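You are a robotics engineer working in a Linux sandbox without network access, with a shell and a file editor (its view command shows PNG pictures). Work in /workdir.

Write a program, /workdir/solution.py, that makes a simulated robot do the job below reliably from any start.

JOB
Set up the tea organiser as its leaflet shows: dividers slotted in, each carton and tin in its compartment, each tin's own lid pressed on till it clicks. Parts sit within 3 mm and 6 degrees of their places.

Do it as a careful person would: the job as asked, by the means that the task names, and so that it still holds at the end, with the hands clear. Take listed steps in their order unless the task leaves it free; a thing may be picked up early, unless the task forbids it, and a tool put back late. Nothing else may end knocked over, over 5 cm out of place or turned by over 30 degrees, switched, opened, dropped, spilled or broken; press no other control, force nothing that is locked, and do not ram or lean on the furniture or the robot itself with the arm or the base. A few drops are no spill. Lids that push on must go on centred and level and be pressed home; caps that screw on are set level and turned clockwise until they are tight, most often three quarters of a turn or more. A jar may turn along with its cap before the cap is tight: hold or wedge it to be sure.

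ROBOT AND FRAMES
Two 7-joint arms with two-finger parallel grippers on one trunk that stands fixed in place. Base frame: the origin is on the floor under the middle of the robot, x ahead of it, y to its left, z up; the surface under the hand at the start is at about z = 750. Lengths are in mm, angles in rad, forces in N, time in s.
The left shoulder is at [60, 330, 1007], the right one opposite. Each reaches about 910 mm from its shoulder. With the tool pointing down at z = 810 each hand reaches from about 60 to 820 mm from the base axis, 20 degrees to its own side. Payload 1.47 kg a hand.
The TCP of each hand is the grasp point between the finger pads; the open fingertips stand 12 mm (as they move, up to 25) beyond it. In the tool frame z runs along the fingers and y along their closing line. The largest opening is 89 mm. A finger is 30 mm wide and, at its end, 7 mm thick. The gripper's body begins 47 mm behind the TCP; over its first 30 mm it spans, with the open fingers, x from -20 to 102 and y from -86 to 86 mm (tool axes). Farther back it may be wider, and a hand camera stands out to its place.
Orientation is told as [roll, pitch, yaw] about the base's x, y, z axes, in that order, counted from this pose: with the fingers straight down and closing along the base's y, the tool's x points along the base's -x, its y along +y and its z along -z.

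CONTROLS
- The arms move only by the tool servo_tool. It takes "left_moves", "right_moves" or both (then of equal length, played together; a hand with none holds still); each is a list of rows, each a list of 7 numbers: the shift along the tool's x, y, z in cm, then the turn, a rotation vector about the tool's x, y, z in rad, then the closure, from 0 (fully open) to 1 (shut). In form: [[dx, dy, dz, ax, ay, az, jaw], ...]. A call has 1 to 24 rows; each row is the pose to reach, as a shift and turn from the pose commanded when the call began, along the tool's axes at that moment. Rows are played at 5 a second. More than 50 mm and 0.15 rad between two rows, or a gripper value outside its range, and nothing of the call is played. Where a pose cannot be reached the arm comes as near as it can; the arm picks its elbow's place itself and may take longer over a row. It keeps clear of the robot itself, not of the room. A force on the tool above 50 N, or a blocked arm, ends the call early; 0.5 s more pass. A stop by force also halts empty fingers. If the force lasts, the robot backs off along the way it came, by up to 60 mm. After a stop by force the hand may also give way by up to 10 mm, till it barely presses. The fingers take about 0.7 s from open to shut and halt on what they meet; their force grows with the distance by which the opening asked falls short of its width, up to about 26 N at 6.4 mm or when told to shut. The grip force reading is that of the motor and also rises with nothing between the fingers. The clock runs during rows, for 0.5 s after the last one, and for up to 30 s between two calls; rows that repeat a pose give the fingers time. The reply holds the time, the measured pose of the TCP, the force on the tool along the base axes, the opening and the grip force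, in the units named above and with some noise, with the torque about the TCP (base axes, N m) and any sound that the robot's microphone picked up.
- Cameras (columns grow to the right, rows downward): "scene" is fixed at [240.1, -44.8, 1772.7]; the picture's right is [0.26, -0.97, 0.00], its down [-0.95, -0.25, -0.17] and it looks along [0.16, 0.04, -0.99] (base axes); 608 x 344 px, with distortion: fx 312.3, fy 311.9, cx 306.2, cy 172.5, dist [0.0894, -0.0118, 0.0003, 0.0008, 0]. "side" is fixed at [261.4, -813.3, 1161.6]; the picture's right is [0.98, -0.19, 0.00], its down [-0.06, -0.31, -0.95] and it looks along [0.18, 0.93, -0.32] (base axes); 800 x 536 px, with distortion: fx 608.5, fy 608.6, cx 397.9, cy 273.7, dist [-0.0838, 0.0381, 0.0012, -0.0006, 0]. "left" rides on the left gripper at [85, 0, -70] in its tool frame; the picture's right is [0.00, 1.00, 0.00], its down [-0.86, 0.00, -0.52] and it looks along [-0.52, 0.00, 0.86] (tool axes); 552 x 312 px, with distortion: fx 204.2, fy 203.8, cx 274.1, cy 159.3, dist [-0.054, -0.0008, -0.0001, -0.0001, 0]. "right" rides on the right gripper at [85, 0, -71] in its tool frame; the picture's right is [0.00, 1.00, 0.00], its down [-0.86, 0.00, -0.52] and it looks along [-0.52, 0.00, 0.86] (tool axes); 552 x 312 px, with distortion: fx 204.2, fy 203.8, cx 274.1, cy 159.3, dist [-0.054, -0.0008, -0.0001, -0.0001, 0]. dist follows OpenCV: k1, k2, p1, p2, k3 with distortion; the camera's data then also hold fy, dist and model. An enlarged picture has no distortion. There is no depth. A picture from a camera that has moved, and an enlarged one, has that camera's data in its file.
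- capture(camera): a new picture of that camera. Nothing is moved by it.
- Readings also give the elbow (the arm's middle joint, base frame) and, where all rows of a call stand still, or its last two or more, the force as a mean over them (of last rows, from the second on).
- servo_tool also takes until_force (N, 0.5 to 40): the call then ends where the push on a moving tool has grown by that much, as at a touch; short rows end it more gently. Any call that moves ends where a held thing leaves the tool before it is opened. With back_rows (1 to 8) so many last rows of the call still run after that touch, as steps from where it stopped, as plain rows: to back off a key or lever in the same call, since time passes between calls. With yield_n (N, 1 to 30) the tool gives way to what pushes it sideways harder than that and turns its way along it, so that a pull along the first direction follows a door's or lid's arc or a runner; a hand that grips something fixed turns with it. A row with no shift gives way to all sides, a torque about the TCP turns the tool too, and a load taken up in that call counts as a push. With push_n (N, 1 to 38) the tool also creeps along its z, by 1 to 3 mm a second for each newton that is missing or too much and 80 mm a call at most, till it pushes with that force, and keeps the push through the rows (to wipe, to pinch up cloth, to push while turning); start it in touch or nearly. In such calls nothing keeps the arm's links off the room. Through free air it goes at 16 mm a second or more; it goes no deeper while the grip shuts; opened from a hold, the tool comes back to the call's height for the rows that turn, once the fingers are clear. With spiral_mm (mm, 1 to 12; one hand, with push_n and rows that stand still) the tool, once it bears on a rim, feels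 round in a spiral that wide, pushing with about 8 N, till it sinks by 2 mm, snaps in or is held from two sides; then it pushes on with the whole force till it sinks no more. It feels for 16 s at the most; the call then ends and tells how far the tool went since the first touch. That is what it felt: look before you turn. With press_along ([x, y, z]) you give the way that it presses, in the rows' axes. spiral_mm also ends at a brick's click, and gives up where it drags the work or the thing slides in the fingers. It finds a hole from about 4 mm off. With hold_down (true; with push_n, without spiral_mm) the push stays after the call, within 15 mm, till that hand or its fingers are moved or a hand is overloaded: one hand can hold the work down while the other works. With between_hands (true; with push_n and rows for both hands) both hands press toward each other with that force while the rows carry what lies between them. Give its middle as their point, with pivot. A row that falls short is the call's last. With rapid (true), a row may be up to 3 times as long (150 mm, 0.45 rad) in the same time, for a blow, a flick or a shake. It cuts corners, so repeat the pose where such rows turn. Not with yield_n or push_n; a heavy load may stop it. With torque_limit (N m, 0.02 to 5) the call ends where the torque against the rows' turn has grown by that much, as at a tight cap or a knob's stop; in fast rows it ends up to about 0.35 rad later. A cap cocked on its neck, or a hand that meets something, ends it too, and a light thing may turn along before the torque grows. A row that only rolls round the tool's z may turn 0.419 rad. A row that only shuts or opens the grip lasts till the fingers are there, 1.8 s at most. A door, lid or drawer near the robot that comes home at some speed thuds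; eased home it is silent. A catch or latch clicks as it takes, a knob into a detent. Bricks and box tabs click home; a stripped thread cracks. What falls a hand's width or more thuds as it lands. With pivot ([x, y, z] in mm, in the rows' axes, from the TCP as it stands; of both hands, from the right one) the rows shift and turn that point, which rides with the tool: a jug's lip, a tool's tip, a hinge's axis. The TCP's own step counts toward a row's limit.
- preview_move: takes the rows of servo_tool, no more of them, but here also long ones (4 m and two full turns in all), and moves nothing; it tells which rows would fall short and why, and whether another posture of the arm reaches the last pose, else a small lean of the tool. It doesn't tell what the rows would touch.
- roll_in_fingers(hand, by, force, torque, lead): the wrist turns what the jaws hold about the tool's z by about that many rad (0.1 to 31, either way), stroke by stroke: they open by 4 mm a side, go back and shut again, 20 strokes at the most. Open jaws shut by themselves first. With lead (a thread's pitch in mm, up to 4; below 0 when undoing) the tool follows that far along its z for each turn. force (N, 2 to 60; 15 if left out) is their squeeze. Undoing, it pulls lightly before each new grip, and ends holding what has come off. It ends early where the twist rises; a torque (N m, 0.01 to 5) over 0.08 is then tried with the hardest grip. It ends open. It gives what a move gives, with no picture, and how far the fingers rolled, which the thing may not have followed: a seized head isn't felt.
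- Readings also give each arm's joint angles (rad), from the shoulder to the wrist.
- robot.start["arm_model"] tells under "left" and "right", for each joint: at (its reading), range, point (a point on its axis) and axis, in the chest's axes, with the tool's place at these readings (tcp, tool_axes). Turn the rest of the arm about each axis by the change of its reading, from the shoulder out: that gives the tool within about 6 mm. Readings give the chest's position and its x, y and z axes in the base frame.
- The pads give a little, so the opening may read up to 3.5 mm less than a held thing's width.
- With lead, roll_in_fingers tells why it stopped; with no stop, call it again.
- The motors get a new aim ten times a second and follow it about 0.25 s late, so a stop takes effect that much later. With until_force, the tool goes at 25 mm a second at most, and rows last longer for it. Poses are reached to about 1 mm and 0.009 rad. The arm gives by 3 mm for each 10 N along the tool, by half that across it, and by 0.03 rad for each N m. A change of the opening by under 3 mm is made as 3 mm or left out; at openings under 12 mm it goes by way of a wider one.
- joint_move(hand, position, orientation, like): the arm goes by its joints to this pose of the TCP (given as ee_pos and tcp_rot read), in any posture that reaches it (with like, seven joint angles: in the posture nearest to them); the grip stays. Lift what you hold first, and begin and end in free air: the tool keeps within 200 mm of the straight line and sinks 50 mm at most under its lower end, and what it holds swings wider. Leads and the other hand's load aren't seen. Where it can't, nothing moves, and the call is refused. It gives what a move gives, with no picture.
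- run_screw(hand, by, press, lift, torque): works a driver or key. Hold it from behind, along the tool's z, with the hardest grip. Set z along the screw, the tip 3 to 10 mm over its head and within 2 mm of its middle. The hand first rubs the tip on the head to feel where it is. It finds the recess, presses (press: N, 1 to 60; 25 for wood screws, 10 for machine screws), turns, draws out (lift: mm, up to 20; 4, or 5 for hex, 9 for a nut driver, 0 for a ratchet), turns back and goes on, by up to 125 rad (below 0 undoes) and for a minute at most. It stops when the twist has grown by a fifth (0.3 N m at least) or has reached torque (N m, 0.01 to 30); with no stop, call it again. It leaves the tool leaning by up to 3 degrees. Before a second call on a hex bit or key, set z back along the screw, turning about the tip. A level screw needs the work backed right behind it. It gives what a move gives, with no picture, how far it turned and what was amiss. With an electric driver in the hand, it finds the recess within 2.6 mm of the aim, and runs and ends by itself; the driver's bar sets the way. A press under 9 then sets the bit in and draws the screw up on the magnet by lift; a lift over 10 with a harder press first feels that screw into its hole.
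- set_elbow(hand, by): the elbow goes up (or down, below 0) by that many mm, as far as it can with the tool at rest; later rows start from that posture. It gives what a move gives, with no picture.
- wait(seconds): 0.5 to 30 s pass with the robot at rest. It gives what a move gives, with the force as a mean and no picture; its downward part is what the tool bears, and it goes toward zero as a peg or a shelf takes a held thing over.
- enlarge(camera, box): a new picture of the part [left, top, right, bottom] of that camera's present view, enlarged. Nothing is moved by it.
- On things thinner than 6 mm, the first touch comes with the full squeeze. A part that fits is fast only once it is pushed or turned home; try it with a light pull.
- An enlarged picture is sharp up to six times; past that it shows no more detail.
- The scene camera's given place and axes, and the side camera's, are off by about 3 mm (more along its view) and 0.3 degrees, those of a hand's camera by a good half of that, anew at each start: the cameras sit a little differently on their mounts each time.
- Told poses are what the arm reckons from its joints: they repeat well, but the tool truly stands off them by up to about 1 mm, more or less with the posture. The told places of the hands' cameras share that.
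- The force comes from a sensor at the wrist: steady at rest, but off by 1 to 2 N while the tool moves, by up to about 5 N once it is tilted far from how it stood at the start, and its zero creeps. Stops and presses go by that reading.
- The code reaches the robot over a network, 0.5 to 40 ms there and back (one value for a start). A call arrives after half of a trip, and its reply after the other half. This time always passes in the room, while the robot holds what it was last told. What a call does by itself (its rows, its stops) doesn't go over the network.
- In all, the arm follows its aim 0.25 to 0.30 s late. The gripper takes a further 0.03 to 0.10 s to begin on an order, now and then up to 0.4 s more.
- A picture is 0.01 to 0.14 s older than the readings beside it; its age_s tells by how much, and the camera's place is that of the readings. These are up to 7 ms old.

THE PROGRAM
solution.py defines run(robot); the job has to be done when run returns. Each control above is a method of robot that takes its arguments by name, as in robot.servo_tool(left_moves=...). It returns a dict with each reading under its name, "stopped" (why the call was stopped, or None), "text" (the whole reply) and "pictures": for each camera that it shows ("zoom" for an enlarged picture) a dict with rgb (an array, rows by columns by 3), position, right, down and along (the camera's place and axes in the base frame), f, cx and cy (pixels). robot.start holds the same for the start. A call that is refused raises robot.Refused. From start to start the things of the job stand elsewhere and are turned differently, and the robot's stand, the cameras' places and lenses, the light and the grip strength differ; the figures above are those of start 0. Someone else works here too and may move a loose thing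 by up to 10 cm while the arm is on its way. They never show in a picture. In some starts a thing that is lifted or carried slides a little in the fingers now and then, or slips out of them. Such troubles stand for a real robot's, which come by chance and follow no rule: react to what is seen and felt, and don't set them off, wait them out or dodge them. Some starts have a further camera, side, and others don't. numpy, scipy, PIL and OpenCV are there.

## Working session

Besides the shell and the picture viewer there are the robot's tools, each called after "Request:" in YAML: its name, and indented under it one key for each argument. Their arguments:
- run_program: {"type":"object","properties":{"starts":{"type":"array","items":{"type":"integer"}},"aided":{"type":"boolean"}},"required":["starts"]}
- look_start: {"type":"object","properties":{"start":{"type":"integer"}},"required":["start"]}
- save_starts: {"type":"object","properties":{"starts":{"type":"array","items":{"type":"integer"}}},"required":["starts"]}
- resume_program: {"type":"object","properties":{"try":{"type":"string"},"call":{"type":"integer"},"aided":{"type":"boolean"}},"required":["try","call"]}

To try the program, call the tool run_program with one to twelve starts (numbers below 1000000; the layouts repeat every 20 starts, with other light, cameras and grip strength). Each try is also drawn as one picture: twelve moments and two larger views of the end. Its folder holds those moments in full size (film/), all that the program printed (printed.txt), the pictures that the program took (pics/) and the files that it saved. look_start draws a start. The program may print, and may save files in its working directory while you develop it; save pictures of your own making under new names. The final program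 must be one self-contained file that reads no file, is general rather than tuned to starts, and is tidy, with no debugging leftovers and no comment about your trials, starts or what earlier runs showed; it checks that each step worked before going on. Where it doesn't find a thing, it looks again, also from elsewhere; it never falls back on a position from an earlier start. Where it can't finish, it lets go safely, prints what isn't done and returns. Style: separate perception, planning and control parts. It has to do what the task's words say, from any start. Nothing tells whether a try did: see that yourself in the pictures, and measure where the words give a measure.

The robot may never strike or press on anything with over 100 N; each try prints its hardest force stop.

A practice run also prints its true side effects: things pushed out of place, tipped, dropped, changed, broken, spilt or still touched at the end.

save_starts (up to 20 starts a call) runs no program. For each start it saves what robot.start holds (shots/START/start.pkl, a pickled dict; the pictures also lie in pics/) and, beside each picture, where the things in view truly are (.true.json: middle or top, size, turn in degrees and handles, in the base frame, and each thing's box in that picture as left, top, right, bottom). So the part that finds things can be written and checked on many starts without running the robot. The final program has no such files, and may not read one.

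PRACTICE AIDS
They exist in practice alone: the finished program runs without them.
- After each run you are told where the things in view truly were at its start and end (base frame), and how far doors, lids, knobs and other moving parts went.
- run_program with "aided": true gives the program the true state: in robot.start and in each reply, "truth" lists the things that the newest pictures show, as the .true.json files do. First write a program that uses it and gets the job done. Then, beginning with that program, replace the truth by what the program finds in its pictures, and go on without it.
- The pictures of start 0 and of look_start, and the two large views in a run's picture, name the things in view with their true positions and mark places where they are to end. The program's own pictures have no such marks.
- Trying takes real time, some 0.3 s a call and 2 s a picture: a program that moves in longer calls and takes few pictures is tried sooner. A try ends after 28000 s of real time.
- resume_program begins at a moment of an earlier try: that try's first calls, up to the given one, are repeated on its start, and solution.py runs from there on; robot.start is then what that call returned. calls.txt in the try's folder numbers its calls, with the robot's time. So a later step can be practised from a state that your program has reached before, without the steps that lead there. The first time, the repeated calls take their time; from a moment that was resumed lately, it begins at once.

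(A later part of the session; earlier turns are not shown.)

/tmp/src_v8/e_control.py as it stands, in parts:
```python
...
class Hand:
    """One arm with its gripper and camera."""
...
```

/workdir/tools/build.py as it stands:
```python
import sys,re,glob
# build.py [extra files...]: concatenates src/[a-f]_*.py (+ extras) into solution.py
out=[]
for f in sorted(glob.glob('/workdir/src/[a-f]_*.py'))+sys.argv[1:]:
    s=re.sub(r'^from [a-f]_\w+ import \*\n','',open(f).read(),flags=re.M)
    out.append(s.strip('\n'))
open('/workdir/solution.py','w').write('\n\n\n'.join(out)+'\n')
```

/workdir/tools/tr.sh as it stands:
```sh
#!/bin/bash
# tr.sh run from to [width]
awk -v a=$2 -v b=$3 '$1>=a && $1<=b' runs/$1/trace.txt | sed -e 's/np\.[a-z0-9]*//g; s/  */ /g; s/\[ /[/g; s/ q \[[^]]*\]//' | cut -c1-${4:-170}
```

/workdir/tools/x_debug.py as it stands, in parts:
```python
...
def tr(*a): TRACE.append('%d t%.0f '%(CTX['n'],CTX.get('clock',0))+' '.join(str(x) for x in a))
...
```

```bash
cd /workdir && sed -n 433,830p src/c_perception.py
```

```text
def with_leaflet(filled, voxels, feet):
    """The filled voxels, with a wedge in place of the leaflet's board.  It has the largest of the feet."""
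    patches, _ = ndimage.label(ndimage.binary_dilation(feet, iterations=2))
    board = feet & (patches == np.bincount(patches.ravel(), feet.ravel()).argmax())
    front_x, front_y = voxels[board.argmax(axis=0), np.arange(board.shape[1]), 0][board.any(axis=0), :2].T
    if len(front_y) < 50:
        return filled
    slant, offset = siegelslopes(front_x, front_y)
    edge = front_y[abs(front_x - offset - slant * front_y) < 8]
    if len(edge) < 50:
        return filled
    x, y, z = np.moveaxis(voxels, -1, 0)
    behind = x - offset - slant * y
    zone = (behind > -25) & (edge[0] - 15 < y) & (y < edge[-1] + 15)
    return np.where(zone, z - TABLE < LEAFLET_SLOPE * behind, filled)


# ---- Searching for a part that may lie any way up, on anything ---------------------------

class Relief:
    """A map of the greatest height of the obstacles within some distance."""
    CELL = 5.0
    CORNERS = WORK_AREA + [[-250], [250]]

    def __init__(self, obstacles, distance):
        heights = np.full((np.ptp(self.CORNERS, axis=0) / self.CELL + 1).astype(int), TABLE)
        np.maximum.at(heights, self.cells(obstacles), obstacles[:, 2])
        span = np.arange(-(distance // self.CELL), distance // self.CELL + 1) * self.CELL
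        disc = np.hypot(span[:, None], span) <= distance + 2
        self.heights = ndimage.maximum_filter(heights, footprint=disc)

    def cells(self, points):
        cells = np.round((np.clip(points[..., :2], *self.CORNERS) - self.CORNERS[0]) / self.CELL).astype(int)
        return cells[..., 0], cells[..., 1]

    def at(self, points):
        return self.heights[self.cells(points)]


class Evidence:
    """What the views say about where a part lies among the rest of the scene."""
    CELL = 2.0

    def __init__(self, part, views, area, scene):
        self.shape, self.views, self.area = part.shape, views, area
        others = scene.known(part)
        solids = [solid for other in others for solid in other.solids()]
        self.depths = [view.depth([*solids, *view.blockers]) for view in views]
        if part.kind == 'lid':            # it goes over the tins' necks
            solids = scene.solids(part, *scene.of_kind('tin')) + [
                tin.solids()[0] for tin in others if tin.kind == 'tin']
        colours = [part.colour, 'metal'] if part.shape.barrel else [part.colour]
        self.votes = [self.vote(view, colours, others, scene.table) for view in views]
        self.corner = area[0] - 100
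        self.heights = self.ground(np.array([self.corner, area[1] + 100]), solids, scene)
        length, width, height = part.shape.size
        self.spacing = np.sqrt((length * width + (length + width) * height) / 60)
        points, self.normals = part.shape.skin(self.spacing)
        self.points = points - part.shape.middle
        self.bare = points[:, 2] > (part.shape.barrel[2] if part.shape.barrel else np.inf)
        self.blur(self.spacing)

    def ground(self, area, solids, scene):
        """A map of the heights on which a part could rest.  It falls away beyond the table,
        and leaves no room where other things stand."""
        spots = grid(*(np.arange(low, high, self.CELL) for low, high in area.T), [TABLE])[:, :, 0]
        heights = TABLE + 1e5 * (1 - first_hit(solids, spots.mean(axis=(0, 1)) + UP * 1e5, spots))
        taken = ndimage.minimum_filter(Relief(scene.clutter, 10.0).at(spots), 21) > TABLE + 35
        beyond = np.maximum(scene.table.distance(spots) - 45, 0)
        return ndimage.minimum_filter(heights, 2) - beyond + 300 * taken

    @staticmethod
    def vote(view, colours, others, table):
        """Per pixel and colour: 1 for that colour, -1 for the table or a known part, between for all else.
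        Beyond the table's top, greys tell nothing: they are the floor's colours too."""
        explained = np.maximum(view.mask('table'), view.mask('mat'))
        for other in others:
            own = view.silhouette(other.solids()) * view.surface(other)
            if other.kind == 'tin':       # its mouth is bare
                own *= 1 - view.silhouette(other.solids()[1:]) * view.mask(other.colour)
            explained = np.maximum(explained, own)
        top = Solid(np.vstack([table.normals, UP, -UP]), np.r_[table.offsets, TABLE, 1 - TABLE])
        on_top = view.silhouette([top])
        masks = np.dstack([view.mask(colour) * (on_top if colour in GREYS else 1) for colour in colours])
        return masks - 0.1 * (1 - masks) - 0.9 * explained[..., None]

    def blur(self, width):
        middle = np.array([*self.area.mean(axis=0), TABLE])
        self.blurred = [cv2.GaussianBlur(vote, (0, 0), max(0.5, width * view.pixels_per_mm(middle)))
                        for view, vote in zip(self.views, self.votes)]

    def votes_at(self, points, bare=False):
        """For each view, its votes for the points, coloured or bare; 0 for those that it does not show."""
        for view, vote, depth in zip(self.views, self.blurred, self.depths):
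            pixels = view.project(points)
            shown = (points - view.camera.p) @ view.camera.R[:, 2] < view.sample(depth, pixels) + 3
            votes = view.sample(vote, pixels).reshape(*shown.shape, -1)
            yield view, np.where(bare, votes[..., -1], votes[..., 0]) * (shown & view.contains(pixels))

    def gaps(self, points):
        """How high the points are over the table or the known part under them."""
        cells = np.round((points[..., :2] - self.corner) / self.CELL).astype(int)
        cells = np.clip(cells, 0, np.array(self.heights.shape) - 1)
        return points[..., 2] - self.heights[cells[..., 0], cells[..., 1]]

    def merit(self, middles, axes):
        """For each pose: the votes over its outline's area, less for sinking in or floating."""
        points = middles[:, None] + self.points @ axes.transpose(0, 2, 1)
        total = 0.0
        for view, votes in self.votes_at(points, self.bare):
            toward = (unit(view.camera.p - middles)[:, None] @ axes)[:, 0]
            total = total + (votes * np.maximum(toward @ self.normals.T, 0)).sum(axis=1)
        typical = len(self.views) * np.linalg.norm(self.normals, axis=1).sum() / 4
        gaps = self.gaps(points)
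        return (total / typical - 0.15 * np.clip(-gaps - 1.5, 0, 10).mean(axis=1)
                - 0.02 * np.maximum(gaps.min(axis=1) - self.spacing / 2, 0))

    def merit_of(self, pose):
        return self.merit((pose @ self.shape.middle)[None], pose.R[None])[0]


def likely_poses(shape, evidence, count):
    """Poses that fit the evidence, found by scattering many and improving the best at random."""
    random = np.random.default_rng(0)
    spots = random.uniform((*evidence.area[0], TABLE), (*evidence.area[1], TABLE + 150), (400, 400, 3))
    backing = sum(votes for _, votes in evidence.votes_at(spots)) - 0.01 * abs(evidence.gaps(spots) - 20)
    middles = spots.reshape(-1, 3)[np.argsort(-backing.ravel())[:2000]].repeat(10, axis=0)
    stances = Rotation.create_group('O').as_matrix()[random.integers(24, size=len(middles))]
    leans = random.normal(size=middles.shape) * (0.4, 0.4, 0) * random.integers(2, size=(len(middles), 1))
    axes = turn(leans) @ turn(np.outer(random.uniform(0, 2 * np.pi, len(middles)), UP)) @ stances
    merits = np.concatenate(list(map(evidence.merit, np.split(middles, 10), np.split(axes, 10))))
    radius = np.linalg.norm(shape.size) / 2
    for step, keep in ((10.0, 160), (6.0, 100), (3.5, 50), (2.0, 25), (1.0, 12)):
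        kept = distinct(shape, middles, axes, merits, keep, 2 * step + 4)
        middles, axes, rows = middles[kept], axes[kept], np.arange(len(kept))
        evidence.blur(max(step / 2, evidence.spacing / 5))
        for _ in range(8):
            moves = random.normal(size=(len(kept), 16, 6)) * step * random.random((len(kept), 16, 1))
            moves[:, 0] = 0
            middles = (middles[:, None] + moves[..., :3]).reshape(-1, 3)
            levers = np.sqrt(radius ** 2 - np.square(shape.size) / 4)
            axes = axes.repeat(16, axis=0) @ turn(moves[..., 3:].reshape(-1, 3) / levers)
            merits = evidence.merit(middles, axes)
            best = merits.reshape(-1, 16).argmax(axis=1) + 16 * rows
            middles, axes, merits = middles[best], axes[best], merits[best]
    return [Pose(middles[k] - axes[k] @ shape.middle, axes[k])
            for k in distinct(shape, middles, axes, merits, count, 4.0)]


def distinct(shape, middles, axes, merits, count, gap):
    """The indices of the best poses that differ from each other by about the gap."""
    halves = np.array(shape.size) / 2
    spreads = (axes * halves) @ axes.transpose(0, 2, 1)
    features = np.c_[middles, spreads.reshape(-1, 9)]
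    merits, kept = merits.copy(), []
    while len(kept) < count and np.isfinite(merits.max()):
        kept.append(merits.argmax())
        merits[np.linalg.norm(features - features[kept[-1]], axis=1) < gap] = -np.inf
    return kept


def mark_contrast(shape, pose, views, solids):
    """How clearly the shape's marks show where the pose puts them."""
    first, second, normals = shape.marks.transpose(1, 0, 2)
    first, second, normals = pose @ first, pose @ second, normals @ pose.R.T
    contrast, total = 0.0, 0.5
    for view in views:
        weights = np.maximum((unit(view.camera.p - first) * normals).sum(axis=1), 0) ** 4
        weights *= view.sees(first, solids) & view.sees(second, solids)
        colours = [np.log(view.sample(view.rgb, view.project(points)) + 20) for points in (first, second)]
        contrast += weights @ np.linalg.norm(colours[0] - colours[1], axis=1)
        total += weights.sum()
    return contrast / total


def right_way_up(shape, pose, evidence, solids):
    """The pose or its upside-down twin, by what shows of the part; in doubt the more upright one."""
    def likelihood(twin):
        if shape.barrel:
            return evidence.merit_of(twin)
        return mark_contrast(shape, twin, evidence.views, solids) + 0.1 * twin.R[2, 2]

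    return max(pose, pose @ Pose(2 * shape.middle, np.diag([1, -1, -1])), key=likelihood)


def laid_flat(shape, pose, evidence):
    """The pose, turned the shortest way onto a face or its round wall, and set on what is just under it."""
    up = pose.R[2]
    face = max(np.eye(3) if shape.symmetry else (UP, unit(up * (1, 1, 0))), key=lambda face: abs(face @ up))
    hinge = np.cross(pose.R @ face * np.sign(face @ up), UP)
    axes = turn(unit(hinge) * np.arcsin(np.linalg.norm(hinge))) @ pose.R
    flat = Pose(pose @ shape.middle - axes @ shape.middle, axes)
    gap = evidence.gaps(flat @ shape.points).min()
    return flat.shifted(-UP * gap * (abs(gap) < 8))


def search_any_way(part, views, area, scene, guesses):
    """The best fit of a part in the area, however it lies, or None.  Lying flat is taken as likelier."""
    shape, evidence, solids = part.shape, Evidence(part, views, area, scene), scene.solids(part)
    spans = [np.arange(-reach, reach + 1, 2.0) for reach in (22 if shape.kind == 'divider' else 6, 6, 6)]
    offsets = grid(*spans).reshape(-1, 3)
    options = []
    for pose in [*guesses, *likely_poses(shape, evidence, 5)]:
        pose = right_way_up(shape, pose, evidence, solids)
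        pose = refine(shape, pose, views, solids, ANY_WAY, (5.0, 3.5, 2.5, 2.5)).pose
        for start, freedom, odds in ((pose, ANY_WAY, 1.0), (laid_flat(shape, pose, evidence), FLAT, 1.1)):
            start = best_of(shape, [start], offsets @ start.R.T, views, solids, 2.0)
            fit = refine(shape, right_way_up(shape, start, evidence, solids), views, solids, freedom)
            options.append((odds * fit.support * evidence.merit_of(fit.pose), fit))
    merit, fit = max(options, key=lambda option: option[0])
    gap = (fit.pose @ shape.points)[:, 2].min() - TABLE
    fit.pose = fit.pose.shifted(-UP * gap * (-6.0 < gap < 2.0))
    return fit if merit > 0.1 else None


# ---- Markings ----------------------------------------------------------------------------

def patch_contrast(view, patch, surround, solids):
    """How much each column of points in the patch differs in hue from its column in the surround."""
    points = np.concatenate([patch, surround], axis=1)
    seen = view.sees(points.reshape(-1, 3), solids).reshape(points.shape[:2]).all(axis=1)
    tones = view.sample(view.cached('raw', view.raw_tone), view.project(points))[..., :2]
    inside, outside = np.split(tones, [patch.shape[1]], axis=1)
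    return np.linalg.norm(inside.mean(axis=1) - outside.mean(axis=1), axis=1), seen


def plate_contrast(pose, views, solids):
    """How clearly a name plate stands out on the organiser's front wall; 0 if none sees that wall."""
    patch = grid(np.arange(-20, 21, 4.0), [-70.8], [14, 21, 28]).reshape(1, -1, 3)
    surround = grid([-70, -60, -50, 50, 60, 70], [-70.8], [14, 21, 28]).reshape(1, -1, 3)
    contrasts = [0.0]
    for view in views:
        ray = pose.inverse() @ view.camera.p - patch[0].mean(axis=0)
        contrast, seen = patch_contrast(view, pose @ patch, pose @ surround, solids)
        if seen[0] and -ray[1] > 0.15 * np.linalg.norm(ray):
            contrasts.append(contrast[0])
    return max(contrasts)


def read_label(pose, views, solids):
    """The likeliest yaw at which a tin's label is its front, and whether the views settle it."""
    count = 240
    outward = circle(1, 0, count)
    evidence = np.zeros(count)
    for view, bands in product(views, ([(26.5, 27.5), (19, 21)], [(44.5, 45.5), (51, 53)])):
        patch, surround = (pose.p + 26.0 * outward[:, None] + np.outer(levels, UP) for levels in bands)
        toward = (view.camera.p - pose.p) * (1, 1, 0)
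        contrast, seen = patch_contrast(view, patch, surround, solids)
        facing = outward @ toward > 0.72 * np.linalg.norm(toward)
        evidence += (ramp(contrast, 0.08, 0.2) - 0.5) * (seen & facing)
    angles = np.arange(count) * 2 * np.pi / count
    scores = (abs(wrap(angles[:, None] - angles)) < LABEL_SPAN) @ evidence
    middle = np.angle(np.exp(1j * angles[scores > scores.max() - 0.7]).sum())
    rivals = abs(wrap(angles - middle)) > 0.12
    return middle + np.pi / 2, scores.max() > scores[rivals].max() + 2.5


# ---- The scene ---------------------------------------------------------------------------

class Scene:
    """What is known of the table: the kit's parts, and the tops of whatever else stands about."""

    def __init__(self):
        self.organiser = Part('organiser', organiser_shape(), 'walnut')
        self.stand = Part('stand', stand_shape(), 'black')
        self.steps = leaflet_steps(self.organiser)
        self.parts = [self.organiser, self.stand, *(part for step in self.steps for part in step)]
        self.table = None         # the space over the table top, as a solid
        self.clutter = np.zeros((0, 3))

    def of_kind(self, *kinds):
        return [part for kind in kinds for part in self.parts if part.kind == kind]

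    def known(self, *without):
        return [part for part in self.parts if part.pose and part not in without]

    def solids(self, *without):
        return [solid for part in self.known(*without) for solid in part.solids(-0.25)]

    def obstacles(self, *without):
        return np.vstack([self.clutter, *(part.pose @ part.shape.points for part in self.known(*without))])

    def move(self, part, pose):
        """Gives the part a new pose, and so all that rests in it."""
        for rider in self.parts:
            if rider.holder is part:
                self.move(rider, pose @ (part.pose.inverse() @ rider.pose))
        part.pose = pose

    def close(self, lid):
        """Once a lid has clicked, it and its tin are one part, which is known by the lid."""
        tin = lid.home
        lid.closed = tin.closed = True
        lid.home = lid.holder = tin.home
        lid.place = tin.place @ Pose(lid.place.p, tin.pose.R.T @ lid.pose.R)

    def sight(self, part, views):
        """Looks for an upright part close to where it should be.  Returns whether it is there.
        Shade and glare may hide a colour; on the bare table a whole outline is proof enough."""
        solids = self.solids(part)
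        fit = locate(part.shape, part.pose, views, solids, 8.0, 16 / part.shape.size[0])
        coloured = part.kind not in ('lid', 'carton') or colour_share(part, fit.pose, views, solids) > 0.2
        outlined = part.holder is None and fit.support > 0.9
        if fit.support < 0.55 or fit.count < 20 or not (coloured or outlined):
            return False
        if part.kind != 'divider' or part.holder is not part.home:      # else its grooves tell its place
            self.move(part, fit.pose.levelled(part.pose.p[2]))
        return True

    def find(self, part, views, area=WORK_AREA):
        """Searches the area for a part that stands on the table."""
        riders = [other for other in self.parts if other.holder is part]
        fit = search(part, views, area, self.solids(part, *riders), self.table)
        if fit is None or fit.support < 0.5:
            return False
        yaw = fit.pose.yaw
        if part.pose and part.shape.symmetry:
            yaw = part.pose.yaw + wrap(yaw - part.pose.yaw, part.shape.symmetry)
        self.move(part, Pose.level(*fit.pose.p[:2], TABLE, yaw))
        return True

    def refind(self, part, views, area, least_support=0.52):
        """Finds a part that may have been moved, alone or with its holder, or that may have fallen."""
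        if part.home is None:
            return self.sight(part, views) or self.find(part, views, area)
        base = part.holder and (part.holder.holder or part.holder)
        if base and self.refind(base, views, area) and self.sight(part, views):
            return True
        self.sight(self.organiser, views)
        seat = part.home.pose @ part.place
        fit = search_any_way(part, views, area, self, [part.pose, seat])
        if fit is None or fit.support < least_support:
            return False
        part.pose, part.holder, part.label_read = fit.pose, None, False
        if part.at_home(2.5 if part.kind == 'divider' or part.loose_lid else 7.0, 0.2):
            part.pose = seat if part.kind == 'divider' else fit.pose.levelled(seat.p[2])
            part.holder = part.home
        return True

    def recheck(self, parts, views, area):
        """Brings up to date those of the parts that stand on the table in the area."""
        for part in parts:
            inside = ((area[0] < part.pose.p[:2]) & (part.pose.p[:2] < area[1])).all()
            if inside and part.holder is None and part.upright and not self.sight(part, views):
                self.find(part, views, area)

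    def find_dividers(self, views):
        """Tells which of the stand's three slots holds the long divider."""
        long, *short = self.of_kind('divider')
        slots = [self.stand.pose @ Pose((0, k * STAND_PITCH, STAND_FLOOR)) for k in (-1, 0, 1)]
        slots.sort(key=lambda slot: np.linalg.norm(slot.p - self.organiser.pose.p))
        supports = [refine(long.shape, slot, views, self.solids(long, *short)).support for slot in slots]
        slots.insert(0, slots.pop(int(np.argmax(supports))))
        for divider, slot in zip([long, *short], slots):
            divider.pose, divider.holder = slot, self.stand

    def find_front(self, views):
        """Turns the organiser's frame so that its front is the wall with the name plate."""
        poses = [self.organiser.pose @ Pose.level(0, 0, 0, yaw) for yaw in (0, np.pi)]
        contrasts = [plate_contrast(pose, views, self.solids()) for pose in poses]
        self.organiser.pose = poses[int(np.argmax(contrasts))]
        return max(contrasts) > max(0.12, 2 * min(contrasts))

    def find_table(self, views):
        """Outlines the table top, as far as it lies in the work area."""
        xs, ys = (np.arange(low - 60, high + 60, 5.0) for low, high in WORK_AREA.T)
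        masks = [view.mask('table') for view in views]
        share = plan_view(views, masks, [0 * mask for mask in masks], xs, ys, TABLE)
        patches, _ = ndimage.label(ndimage.binary_opening(share > 0.65, iterations=2))
        sizes = np.bincount(patches.ravel())
        sides = ConvexHull(grid(xs, ys)[(patches > 0) & (sizes[patches] > 0.05 * sizes[1:].max())]).equations
        self.table = Solid(sides * (1, 1, 0), -sides[:, 2])

    def map_clutter(self, views):
        """Marks the space over the table through which hardly any view shows the table."""
        cell, layer = 5.0, 13.0
        voxels = grid(*(np.arange(low, high + 60, cell) for low, high in WORK_AREA.T),
                      TABLE + np.arange(0, 105, layer))
        bare, count = np.zeros((2, *voxels.shape[:3]))
        for view in views:
            pixels = view.project(voxels)
            known = view.silhouette([solid for part in self.known() for solid in part.solids(4.0)])
            telling = view.clear(pixels) & (view.sample(known, pixels) < 0.5)
            bare += telling * view.sample(np.maximum(view.mask('table'), view.mask('mat')), pixels)
            count += telling
        filled = bare < 0.3 * count
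        inland = self.table.distance(voxels[:, :, 0]) < -15
        feet = ndimage.binary_opening(filled[:, :, 1] & inland, iterations=2)
        filled &= ndimage.binary_dilation(feet, iterations=2)[..., None]
        filled = with_leaflet(np.maximum.accumulate(filled[..., ::-1], axis=2)[..., ::-1], voxels, feet)
        self.clutter = voxels[filled & ~ndimage.binary_erosion(filled)] + UP * layer / 2
```

```bash
cd /workdir && cat > tools/x_liddrop.py <<'EOF'
# practice harness: opens the fingers while a lid is lowered onto its tin
DROPPED=set()
_lower=Hand.lower
def _lw(s,height,speed=None,force=4.0):
    part=s.part
    if part and part.kind=='lid' and part.name not in DROPPED and sys._getframe(1).f_code.co_name=='put':
        DROPPED.add(part.name);frac=(0.05,0.5,0.85)[len(DROPPED)-1]
        def drop(k):
            key=s.name+'_moves';rows=k[key];i=int(frac*len(rows))
            c=float(np.clip(1-(s.width+10)/89,0,1))
            k[key]=rows[:i]+[rows[i][:6]+[c]]*3;k.pop('until_force',None)
            CTX['drop']=None;tr('DROP',part.name,'row',i);return True
        CTX['drop']=drop
    return _lower(s,height,speed,force)
Hand.lower=_lw
EOF
python3 tools/build.py tools/x_debug.py tools/x_liddrop.py
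```

```text
(no output)
```

Request:
run_program:
  starts: [44,45]
  aided: true

```text
start 44: the program ran to its end; ended at 858 s after 543 calls; force stops 0; side effects: none; picture: runs/036_start44/film.png
truly, at the start (base frame, mm): tea organiser middle [503.0, -50.0, 771.0], turned -90.0 degrees; long divider middle [367.0, -78.0, 772.0], turned -97.0 degrees; short divider middle [298.0, -69.0, 772.0], turned -97.0 degrees; short divider middle [332.0, -74.0, 772.0], turned -97.0 degrees; red tea tin middle [443.0, -235.0, 783.0], turned -85.0 degrees; green tea tin middle [367.0, -257.0, 783.0], turned 167.0 degrees; blue tea tin middle [558.0, -206.0, 783.0], turned -10.0 degrees; sugar carton middle [334.0, 86.0, 794.0], turned -142.0 degrees; stirrer carton middle [529.0, 141.0, 806.0], turned 87.0 degrees; sweetener carton middle [325.0, 179.0, 784.0], turned -127.0 degrees; red tin lid middle [609.0, 122.0, 755.0], turned 167.0 degrees; green tin lid middle [597.0, -296.0, 755.0], turned -38.0 degrees; blue tin lid middle [431.0, 149.0, 755.0], turned -167.0 degrees; large paper cup middle [343.0, 290.0, 796.0], turned -43.0 degrees; medium paper cup middle [503.0, 265.0, 789.0], turned -70.0 degrees; medium paper cup middle [463.0, 360.0, 789.0], turned -43.0 degrees
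truly, at the end (base frame, mm): tea organiser middle [504.0, -49.0, 771.0], turned -90.0 degrees; long divider middle [504.0, -49.0, 774.0], turned -90.0 degrees; short divider middle [503.0, -81.0, 774.0], turned 180.0 degrees; short divider middle [504.0, -16.0, 774.0], turned 180.0 degrees; red tea tin middle [472.0, 15.0, 789.0], turned -92.0 degrees; green tea tin middle [471.0, -50.0, 789.0], turned -90.0 degrees; blue tea tin middle [470.0, -114.0, 789.0], turned -91.0 degrees; sugar carton middle [536.0, 15.0, 800.0], turned -91.0 degrees; stirrer carton middle [536.0, -51.0, 812.0], turned 89.0 degrees; sweetener carton middle [535.0, -115.0, 790.0], turned -180.0 degrees; red tin lid middle [472.0, 15.0, 819.0], turned 151.0 degrees; green tin lid middle [471.0, -50.0, 819.0], turned -8.0 degrees; blue tin lid middle [470.0, -114.0, 819.0], turned 172.0 degrees; small paper cup middle [338.0, 410.0, 780.0], turned -43.0 degrees; large paper cup middle [343.0, 545.0, 783.0], turned 47.0 degrees; large paper cup middle [343.0, 290.0, 796.0], turned -43.0 degrees
GRADE n 12 worst 2.1 mm 2 deg
70 t133 long divider it is stuck
384 t595 green lid it slipped out of the fingers
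453 t700 red lid it slipped out of the fingers
502 t787 blue lid it slipped out of the fingers
calls 542 setbacks 4 real 504

start 45: the program ran to its end; ended at 924 s after 545 calls; force stops 0; side effects: none; picture: runs/036_start45/film.png
truly, at the start (base frame, mm): tea organiser middle [438.0, 8.0, 771.0], turned -83.0 degrees; long divider middle [320.0, -71.0, 772.0], turned -90.0 degrees; short divider middle [250.0, -72.0, 772.0], turned -90.0 degrees; short divider middle [285.0, -71.0, 772.0], turned -90.0 degrees; red tea tin middle [393.0, -162.0, 783.0], turned -34.0 degrees; green tea tin middle [261.0, -205.0, 783.0], turned -130.0 degrees; blue tea tin middle [494.0, -212.0, 783.0], turned -25.0 degrees; sugar carton middle [512.0, 201.0, 794.0], turned -80.0 degrees; stirrer carton middle [587.0, 105.0, 806.0], turned 39.0 degrees; sweetener carton middle [329.0, 211.0, 784.0], turned 38.0 degrees; red tin lid middle [611.0, -88.0, 755.0], turned -65.0 degrees; green tin lid middle [604.0, -210.0, 755.0], turned -14.0 degrees; blue tin lid middle [587.0, 6.0, 755.0], turned 2.0 degrees; medium paper cup middle [453.0, 315.0, 789.0], turned -70.0 degrees; small paper cup middle [560.0, 290.0, 780.0], turned 98.0 degrees; large paper cup middle [293.0, 340.0, 796.0], turned -43.0 degrees
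truly, at the end (base frame, mm): tea organiser middle [438.0, 9.0, 771.0], turned -83.0 degrees; long divider middle [438.0, 9.0, 774.0], turned -83.0 degrees; short divider middle [442.0, -23.0, 774.0], turned -173.0 degrees; short divider middle [435.0, 42.0, 774.0], turned -173.0 degrees; red tea tin middle [398.0, 70.0, 789.0], turned -85.0 degrees; green tea tin middle [406.0, 4.0, 789.0], turned -80.0 degrees; blue tea tin middle [412.0, -59.0, 789.0], turned -82.0 degrees; sugar carton middle [462.0, 77.0, 800.0], turned -83.0 degrees; stirrer carton middle [471.0, 12.0, 812.0], turned 7.0 degrees; sweetener carton middle [477.0, -53.0, 790.0], turned 7.0 degrees; red tin lid middle [398.0, 70.0, 819.0], turned -39.0 degrees; green tin lid middle [406.0, 4.0, 819.0], turned 17.0 degrees; blue tin lid middle [412.0, -59.0, 819.0], turned -11.0 degrees; medium paper cup middle [413.0, 410.0, 789.0], turned -43.0 degrees; small paper cup middle [288.0, 460.0, 780.0], turned -43.0 degrees; large paper cup middle [293.0, 340.0, 796.0], turned -43.0 degrees
GRADE n 12 worst 1.9 mm 3 deg
117 t187 left short divider it is stuck
372 t570 green lid it slipped out of the fingers
421 t659 red lid it slipped out of the fingers
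430 t694 red tin the fingers did not close on it
449 t0 red tin it was not found
calls 544 setbacks 6 real 568
```

```bash
cd /workdir && tools/tr.sh 036_start44 55 86 190 | grep -v "sight\|misfit"; echo; tools/tr.sh 036_start45 104 118 190| grep -v "sight\|misfit"
```

```text
55 t112 s r 2 [365.2, -88.5, 949.0] [0.001, 0.0, 1.438] w 14.4 F [-0.4, 0.1, -0.2] [-0.02, -0.06, 0.0] 
56 t118 s r 3 {'until_force': 4.0} [365.1, -89.2, 825.1] [0.001, 0.0, 1.438] w 14.4 F [0.3, 0.3, 0.2] [-0.05, 0.04, -0.01] 
57 t0 watch right long divider(366.9 -78.0 754.0|82.4 t0.0) -> 
58 t119 s r 3 [365.6, -88.8, 825.1] [0.001, 0.0, 1.438] w 14.4 F [0.3, 0.4, 0.3] [-0.08, 0.05, -0.01] 
59 t121 s r 1 {'until_force': 4.0} [364.9, -88.0, 796.5] [0.001, 0.0, 1.438] w 14.4 F [-0.2, 0.1, -0.1] [-0.04, -0.04, -0.01] 
60 t122 s r 2 [365.3, -88.2, 797.4] [0.001, 0.0, 1.438] w 4.8 F [-0.1, 0.2, 1.6] [-0.13, 0.03, 0.0] 
61 t123 wait [-0.1, 0.1, 0.3] [-0.02, -0.02, 0.0] [-0.1, -0.2, 1.4] [-0.07, -0.01, 0.0]
62 t124 wait [-0.2, 0.0, 0.3] [0.0, -0.03, 0.0] [0.0, 0.1, 1.7] [-0.08, -0.01, 0.0]
63 t125 wait [-0.2, 0.0, 0.2] [-0.01, -0.04, 0.0] [0.1, 0.2, 1.7] [-0.09, -0.02, -0.01]
64 t126 s r 2 [364.9, -88.3, 804.7] [0.001, 0.0, 1.438] w 4.8 F [0.2, 0.0, -0.4] [-0.03, -0.02, 0.0] 
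65 t127 wait [-0.3, 0.0, 0.3] [-0.01, -0.06, 0.0] [0.1, 0.1, -0.7] [-0.03, 0.01, -0.01]
66 t128 wait [-0.2, 0.0, 0.4] [-0.01, -0.04, 0.0] [0.0, 0.1, -0.5] [-0.04, 0.0, -0.02]
67 t129 wait [-0.3, 0.0, 0.3] [0.0, -0.05, 0.0] [0.0, 0.1, -0.4] [-0.03, -0.01, -0.01]
68 t130 s r 2 [365.8, -88.4, 797.2] [0.001, 0.0, 1.438] w 4.8 F [0.1, 0.2, 0.7] [-0.09, -0.01, -0.01] 
68 t130 lift_free right -> False
69 t131 s r 2 [365.8, -88.5, 797.2] [0.001, 0.0, 1.438] w 13.9 F [-0.1, 0.1, -0.1] [-0.04, -0.01, -0.02] 
70 t133 s r 5 [365.2, -88.2, 949.6] [0.0, -0.002, 1.438] w 13.9 F [-0.4, 0.1, 0.0] [-0.03, -0.06, -0.02] 
70 t133 let_go right -> None
70 t133 take right long divider(367.8 -78.4 754.7|82.4 t0.0) SETBACK it is stuck
70 t133 move_to_seat right long divider(367.8 -78.4 754.7|82.4 t0.0) SETBACK it is stuck
70 t133 bring_home long divider(367.8 -78.4 754.7|82.4 t0.0) SETBACK it is stuck
70 t133 MOVE FAILED long divider it is stuck
71 t134 s r 2 [365.2, -88.1, 949.6] [0.0, 0.0, 1.438] w 88.8 F [-0.3, 0.0, -0.1] [-0.01, -0.05, -0.02] 
72 t135 j r 0 [375.7, -127.8, 969.5] [0.0, 0.002, 1.611] w 88.8 F [-0.4, 0.5, 0.6] [-0.08, -0.08, -0.01] 
74 t138 j r 0 [406.9, -46.7, 968.9] [0.002, 0.0, -2.457] w 88.8 F [-0.4, 0.3, 0.0] [-0.05, -0.07, -0.01] 
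76 t142 j r 0 [321.0, -61.1, 968.8] [0.0, 0.0, -0.242] w 88.8 F [-0.3, 0.7, 0.4] [-0.1, -0.04, -0.02] 
77 t0 look_around right -> 
77 t0 REFIND long divider(367.1 -78.2 753.5|-97.5 t0.0) True in None 10s err [0.1 -0.2 -0.5] true [367.0, -78.0, 772.0] -98.0 0
77 t0 look_for long divider(367.1 -78.2 753.5|-97.5 t0.0) -> None
77 t0 plan_move long divider(367.1 -78.2 753.5|-97.5 t0.0) -> plan R w5 gap 4.3 grip(10.5 -0.0 43.1|180.0 t180.0) dir[0. 0. -1.]
78 t158 j r 0 [365.3, -88.7, 949.2] [0.002, -0.002, 1.442] w 88.8 F [-0.4, 0.1, 0.2] [-0.01, -0.07, -0.01] 
78 t158 reach_for long divider(367.1 -78.2 753.5|-97.5 t0.0) -> right
79 t0 watch right long divider(366.8 -78.2 753.5|-97.6 t0.0) -> 
80 t159 s r 2 [365.2, -88.7, 949.2] [0.002, -0.002, 1.442] w 13.2 F [-0.3, -0.4, 0.2] [0.05, -0.06, 0.0] 
81 t165 s r 3 {'until_force': 4.0} [365.6, -88.9, 825.0] [0.002, 0.0, 1.442] w 13.2 F [-0.6, -0.2, -0.1] [0.03, -0.09, -0.01] 
82 t0 watch right long divider(367.1 -78.4 753.5|-97.8 t0.0) -> 
83 t167 s r 1 {'until_force': 4.0} [365.6, -88.5, 796.4] [0.002, -0.002, 1.442] w 13.2 F [-0.1, -0.1, 0.4] [0.01, -0.03, 0.0] 
84 t168 s r 2 [365.5, -88.5, 796.3] [0.002, -0.002, 1.442] w 4.8 F [-0.2, 0.0, 0.2] [-0.01, -0.03, 0.0] 
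85 t169 wait [-0.2, 0.1, 0.2] [-0.01, -0.02, 0.0] [-0.2, 0.0, 0.3] [-0.02, -0.04, -0.01]
86 t170 wait [-0.4, 0.0, 0.3] [0.0, -0.05, 0.0] [-0.4, -0.1, 0.5] [0.0, -0.07, 0.0]

104 t0 watch right left short divider(285.3 -70.9 754.0|90.6 t0.0) -> 
105 t173 s r 3 [286.1, -92.8, 825.2] [0.0, 0.002, -1.56] w 13.6 F [-0.2, 0.2, 0.7] [-0.03, -0.04, 0.0] 
106 t175 s r 1 {'until_force': 4.0} [286.3, -92.9, 796.6] [0.0, 0.002, -1.56] w 13.6 F [0.1, 0.6, 0.4] [-0.1, 0.01, 0.01] 
107 t176 s r 2 [285.9, -92.8, 797.4] [-0.002, 0.002, -1.56] w 4.8 F [-0.9, 0.9, 1.7] [-0.12, 0.03, -0.01] 
108 t177 wait [0.2, 0.3, 0.2] [-0.06, 0.02, -0.01] [-1.0, 1.0, 1.7] [-0.09, 0.04, -0.01]
109 t178 wait [0.2, 0.1, 0.2] [-0.02, 0.02, -0.01] [-1.1, 0.8, 1.6] [-0.09, 0.02, -0.01]
110 t179 wait [0.1, 0.2, 0.0] [-0.03, 0.0, -0.01] [-1.0, 0.8, 1.6] [-0.08, 0.03, 0.0]
111 t180 s r 2 [286.0, -92.8, 805.3] [0.0, 0.002, -1.56] w 4.8 F [-0.2, 0.2, 0.1] [-0.04, 0.01, 0.0] 
112 t181 wait [0.1, 0.2, 0.2] [-0.04, 0.01, -0.01] [0.0, 0.2, 0.1] [-0.04, -0.01, 0.0]
113 t182 wait [0.3, 0.1, 0.1] [-0.03, 0.03, -0.01] [-0.1, 0.2, 0.1] [-0.04, -0.02, 0.01]
114 t183 wait [-0.1, 0.3, 0.1] [-0.05, -0.02, -0.01] [-0.2, 0.2, -0.1] [-0.04, -0.04, 0.01]
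115 t184 s r 2 [286.0, -92.8, 797.5] [0.0, 0.002, -1.56] w 4.8 F [-0.5, 0.5, 0.6] [-0.02, -0.02, 0.01] 
115 t184 lift_free right -> False
116 t185 s r 2 [286.0, -92.8, 797.5] [0.0, 0.002, -1.56] w 14.1 F [-0.4, 0.4, 0.7] [-0.06, -0.08, 0.02] 
117 t187 s r 5 [285.5, -92.2, 949.0] [0.0, 0.002, -1.56] w 14.1 F [-0.5, 0.3, 0.1] [-0.04, -0.09, 0.01] 
117 t187 let_go right -> None
117 t187 take right left short divider(285.0 -70.8 754.9|90.6 t0.0) SETBACK it is stuck
117 t187 move_to_seat right left short divider(285.0 -70.8 754.9|90.6 t0.0) SETBACK it is stuck
117 t187 bring_home left short divider(285.0 -70.8 754.9|90.6 t0.0) SETBACK it is stuck
117 t187 MOVE FAILED left short divider it is stuck
118 t188 s r 2 [285.5, -92.2, 949.0] [0.0, 0.002, -1.56] w 88.9 F [-0.2, 0.6, 0.2] [-0.08, -0.03, 0.01] 
```

```bash
cd /workdir && for r in 036_start44 036_start45; do awk '$1>=365' runs/$r/trace.txt | grep -E "DROP|REFIND|FAILED|snap|press_lid|plan_move|plan_rescue|put " | sed -e 's/np\.[a-z0-9]*//g; s/  */ /g; s/\[ /[/g; s/ q \[[^]]*\]//'| cut -c1-200; echo; done
```

```text
366 t0 plan_move green lid(595.1 -297.0 750.0|-0.0 t0.0) -> plan R w55 gap 5.0 grip(0.0 0.0 24.7|150.0 t180.0) dir[0. 0. -1.]
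383 t0 DROP green lid row 1
384 t595 put right SETBACK it slipped out of the fingers
384 t595 MOVE FAILED green lid it slipped out of the fingers
393 t0 REFIND green lid(471.0 -49.7 815.0|29.1 t0.0) True in green tin 7s err [-0. -0.7 -0.5] true [471.0, -49.0, 821.0] -9.0 0
393 t0 plan_move green lid(471.0 -49.7 815.0|29.1 t0.0) -> plan R w55 gap 2.3 grip(0.0 0.0 24.7|150.0 t180.0) dir[0. 0. -1.]
411 t642 put right -> 1.58
417 t650 s r 14 {'until_force': 26} [471.7, -50.7, 848.7] [-0.002, 0.004, 3.124] w 0.0 F [-1.1, 0.0, 2.7] [-0.07, 0.04, 0.02] stopped in row 10 (right hand): the force on the tool changed by as much a
417 t650 press_lid right green lid(471.6 -51.0 815.0|28.3 t0.0) -> None
419 t0 plan_move green lid(472.8 -49.8 815.0|28.2 t0.0) -> plan R w55 gap 2.3 grip(0.0 0.0 24.7|150.0 t180.0) dir[0. 0. -1.]
435 t670 put right -> 0.10
438 t0 plan_move red lid(609.6 121.4 750.0|-0.0 t0.0) -> plan L w55 gap 5.0 grip(0.0 0.0 24.7|157.5 t180.0) dir[0. 0. -1.]
452 t0 DROP red lid row 12
453 t700 put left SETBACK it slipped out of the fingers
453 t700 MOVE FAILED red lid it slipped out of the fingers
462 t0 REFIND red lid(472.3 15.7 815.0|178.7 t0.0) True in red tin 9s err [0.3 -0.3 -0.5] true [472.0, 16.0, 821.0] 151.0 0
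462 t0 plan_move red lid(472.3 15.7 815.0|178.7 t0.0) -> plan L w55 gap 2.3 grip(0.0 0.0 24.7|-37.5 t180.0) dir[0. 0. -1.]
476 t746 put left -> 1.14
482 t755 s l 14 {'until_force': 26} [471.2, 16.0, 848.7] [-0.003, 0.007, 2.471] w 0.0 F [-0.6, 1.0, 3.8] [0.06, 0.07, -0.01] stopped in row 11 (left hand): the force on the tool changed by as much as 
482 t755 press_lid left red lid(472.0 15.5 815.0|178.7 t0.0) -> None
484 t0 plan_move blue lid(430.9 147.9 750.0|-0.0 t0.0) -> plan L w55 gap 5.0 grip(0.0 0.0 24.7|67.5 t180.0) dir[0. 0. -1.]
501 t0 DROP blue lid row 20
502 t787 put left SETBACK it slipped out of the fingers
502 t787 MOVE FAILED blue lid it slipped out of the fingers
511 t0 REFIND blue lid(470.9 -113.7 815.0|-91.3 t0.0) True in blue tin 8s err [-0.1 0.3 -0.5] true [471.0, -114.0, 821.0] 172.0 0
511 t0 plan_move blue lid(470.9 -113.7 815.0|-91.3 t0.0) -> plan R w55 gap 2.3 grip(0.0 0.0 24.7|-45.0 t180.0) dir[0. 0. -1.]
526 t832 put right -> 2.01
532 t841 s r 14 {'until_force': 26} [470.9, -114.2, 848.6] [0.003, 0.0, -2.37] w 0.0 F [-0.7, 0.0, 2.6] [-0.15, 0.05, 0.01] stopped in row 9 (right hand): the force on the tool changed by as much as w
532 t841 press_lid right blue lid(471.0 -113.4 815.0|-91.5 t0.0) -> None

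371 t0 DROP green lid row 1
372 t570 put right SETBACK it slipped out of the fingers
372 t570 MOVE FAILED green lid it slipped out of the fingers
381 t0 REFIND green lid(406.3 4.9 815.0|-84.1 t0.0) True in green tin 7s err [0.3 -0.1 -0.5] true [406.0, 5.0, 821.0] 17.0 0
381 t0 plan_move green lid(406.3 4.9 815.0|-84.1 t0.0) -> plan L w55 gap 2.5 grip(0.0 0.0 24.7|90.0 t180.0) dir[0. 0. -1.]
398 t620 put left -> 1.23
404 t628 s l 14 {'until_force': 26} [405.5, 5.3, 849.1] [-0.007, -0.005, 0.114] w 0.0 F [-0.4, 0.6, 2.6] [0.01, 0.07, -0.01] stopped in row 9 (left hand): the force on the tool changed by as much as w
404 t628 press_lid left green lid(406.0 5.4 815.0|-84.5 t0.0) -> None
406 t0 plan_move red lid(611.7 -89.1 750.0|0.0 t0.0) -> plan R w55 gap 5.0 grip(0.0 0.0 24.7|-60.0 t180.0) dir[0. 0. -1.]
420 t0 DROP red lid row 12
421 t659 put right SETBACK it slipped out of the fingers
421 t659 MOVE FAILED red lid it slipped out of the fingers
423 t661 plan_move red tin(397.6 71.2 756.0|-83.7 t0.0) -> None
423 t661 plan_rescue red tin(397.6 71.2 756.0|-83.7 t0.0) -> plan R w52 gap 2.7 grip(-13.5 -13.5 66.1|45.0 t150.0) dir[0.35 0.35 -0.87]
430 t694 MOVE FAILED red tin the fingers did not close on it
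438 t0 REFIND organiser(438.6 8.4 750.0|-83.1 t0.0) True in None 1s err [0.6 -0.6 0. ] true [438.0, 9.0, 771.0] -83.0 0
438 t0 REFIND red tin(397.9 71.1 756.0|-83.8 t0.0) False in organiser 8s err [-0.1 0.1 0. ] true [398.0, 71.0, 789.0] -85.0 0
449 t0 REFIND organiser(438.6 8.5 750.0|-83.1 t0.0) True in None 2s err [0.6 -0.5 0. ] true [438.0, 9.0, 771.0] -83.0 0
449 t0 REFIND red tin(397.9 71.1 756.0|-83.7 t0.0) False in organiser 24s err [-0.1 0.1 0. ] true [398.0, 71.0, 789.0] -85.0 0
449 t0 MOVE FAILED red tin it was not found
456 t0 REFIND organiser(438.3 9.0 750.0|-83.3 t0.0) True in None 1s err [0.3 -0. 0. ] true [438.0, 9.0, 771.0] -83.0 0
456 t0 REFIND red tin(397.8 70.4 756.0|-84.3 t0.0) True in organiser 1s err [-0.2 -0.6 0. ] true [398.0, 71.0, 789.0] -85.0 0
463 t0 REFIND red lid(398.1 70.9 815.0|81.0 t0.0) True in red tin 9s err [0.1 -0.1 -0.5] true [398.0, 71.0, 821.0] -39.0 0
463 t0 plan_move red lid(398.1 70.9 815.0|81.0 t0.0) -> plan L w55 gap 2.3 grip(0.0 0.0 24.7|67.5 t180.0) dir[0. 0. -1.]
477 t813 put left -> 1.20
483 t822 s l 14 {'until_force': 26} [398.3, 71.0, 849.1] [-0.003, 0.002, 2.592] w 0.0 F [0.3, -0.5, 2.1] [-0.06, -0.03, -0.01] stopped in row 8 (left hand): the force on the tool changed by as much as
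483 t822 press_lid left red lid(398.1 70.9 815.0|80.4 t0.0) -> None
485 t0 plan_move blue lid(587.5 5.1 750.0|0.0 t0.0) -> plan L w55 gap 5.0 grip(0.0 0.0 24.7|67.5 t180.0) dir[0. 0. -1.]
500 t0 DROP blue lid row 20
501 t852 put left SETBACK it slipped out of the fingers
501 t852 MOVE FAILED blue lid it slipped out of the fingers
510 t0 REFIND blue lid(412.9 -59.1 815.0|-84.1 t0.0) True in blue tin 7s err [-0.1 -0.1 -0.5] true [413.0, -59.0, 821.0] -11.0 0
510 t0 plan_move blue lid(412.9 -59.1 815.0|-84.1 t0.0) -> plan R w55 gap 2.5 grip(0.0 0.0 24.7|-45.0 t180.0) dir[0. 0. -1.]
528 t900 put right -> 0.88
534 t908 s r 14 {'until_force': 26} [412.9, -60.1, 848.7] [0.004, 0.005, -2.244] w 0.0 F [0.1, 0.2, 2.5] [0.0, 0.04, -0.03] stopped in row 9 (right hand): the force on the tool changed by as much as w
534 t908 press_lid right blue lid(413.3 -59.5 815.0|-84.4 t0.0) -> None
```

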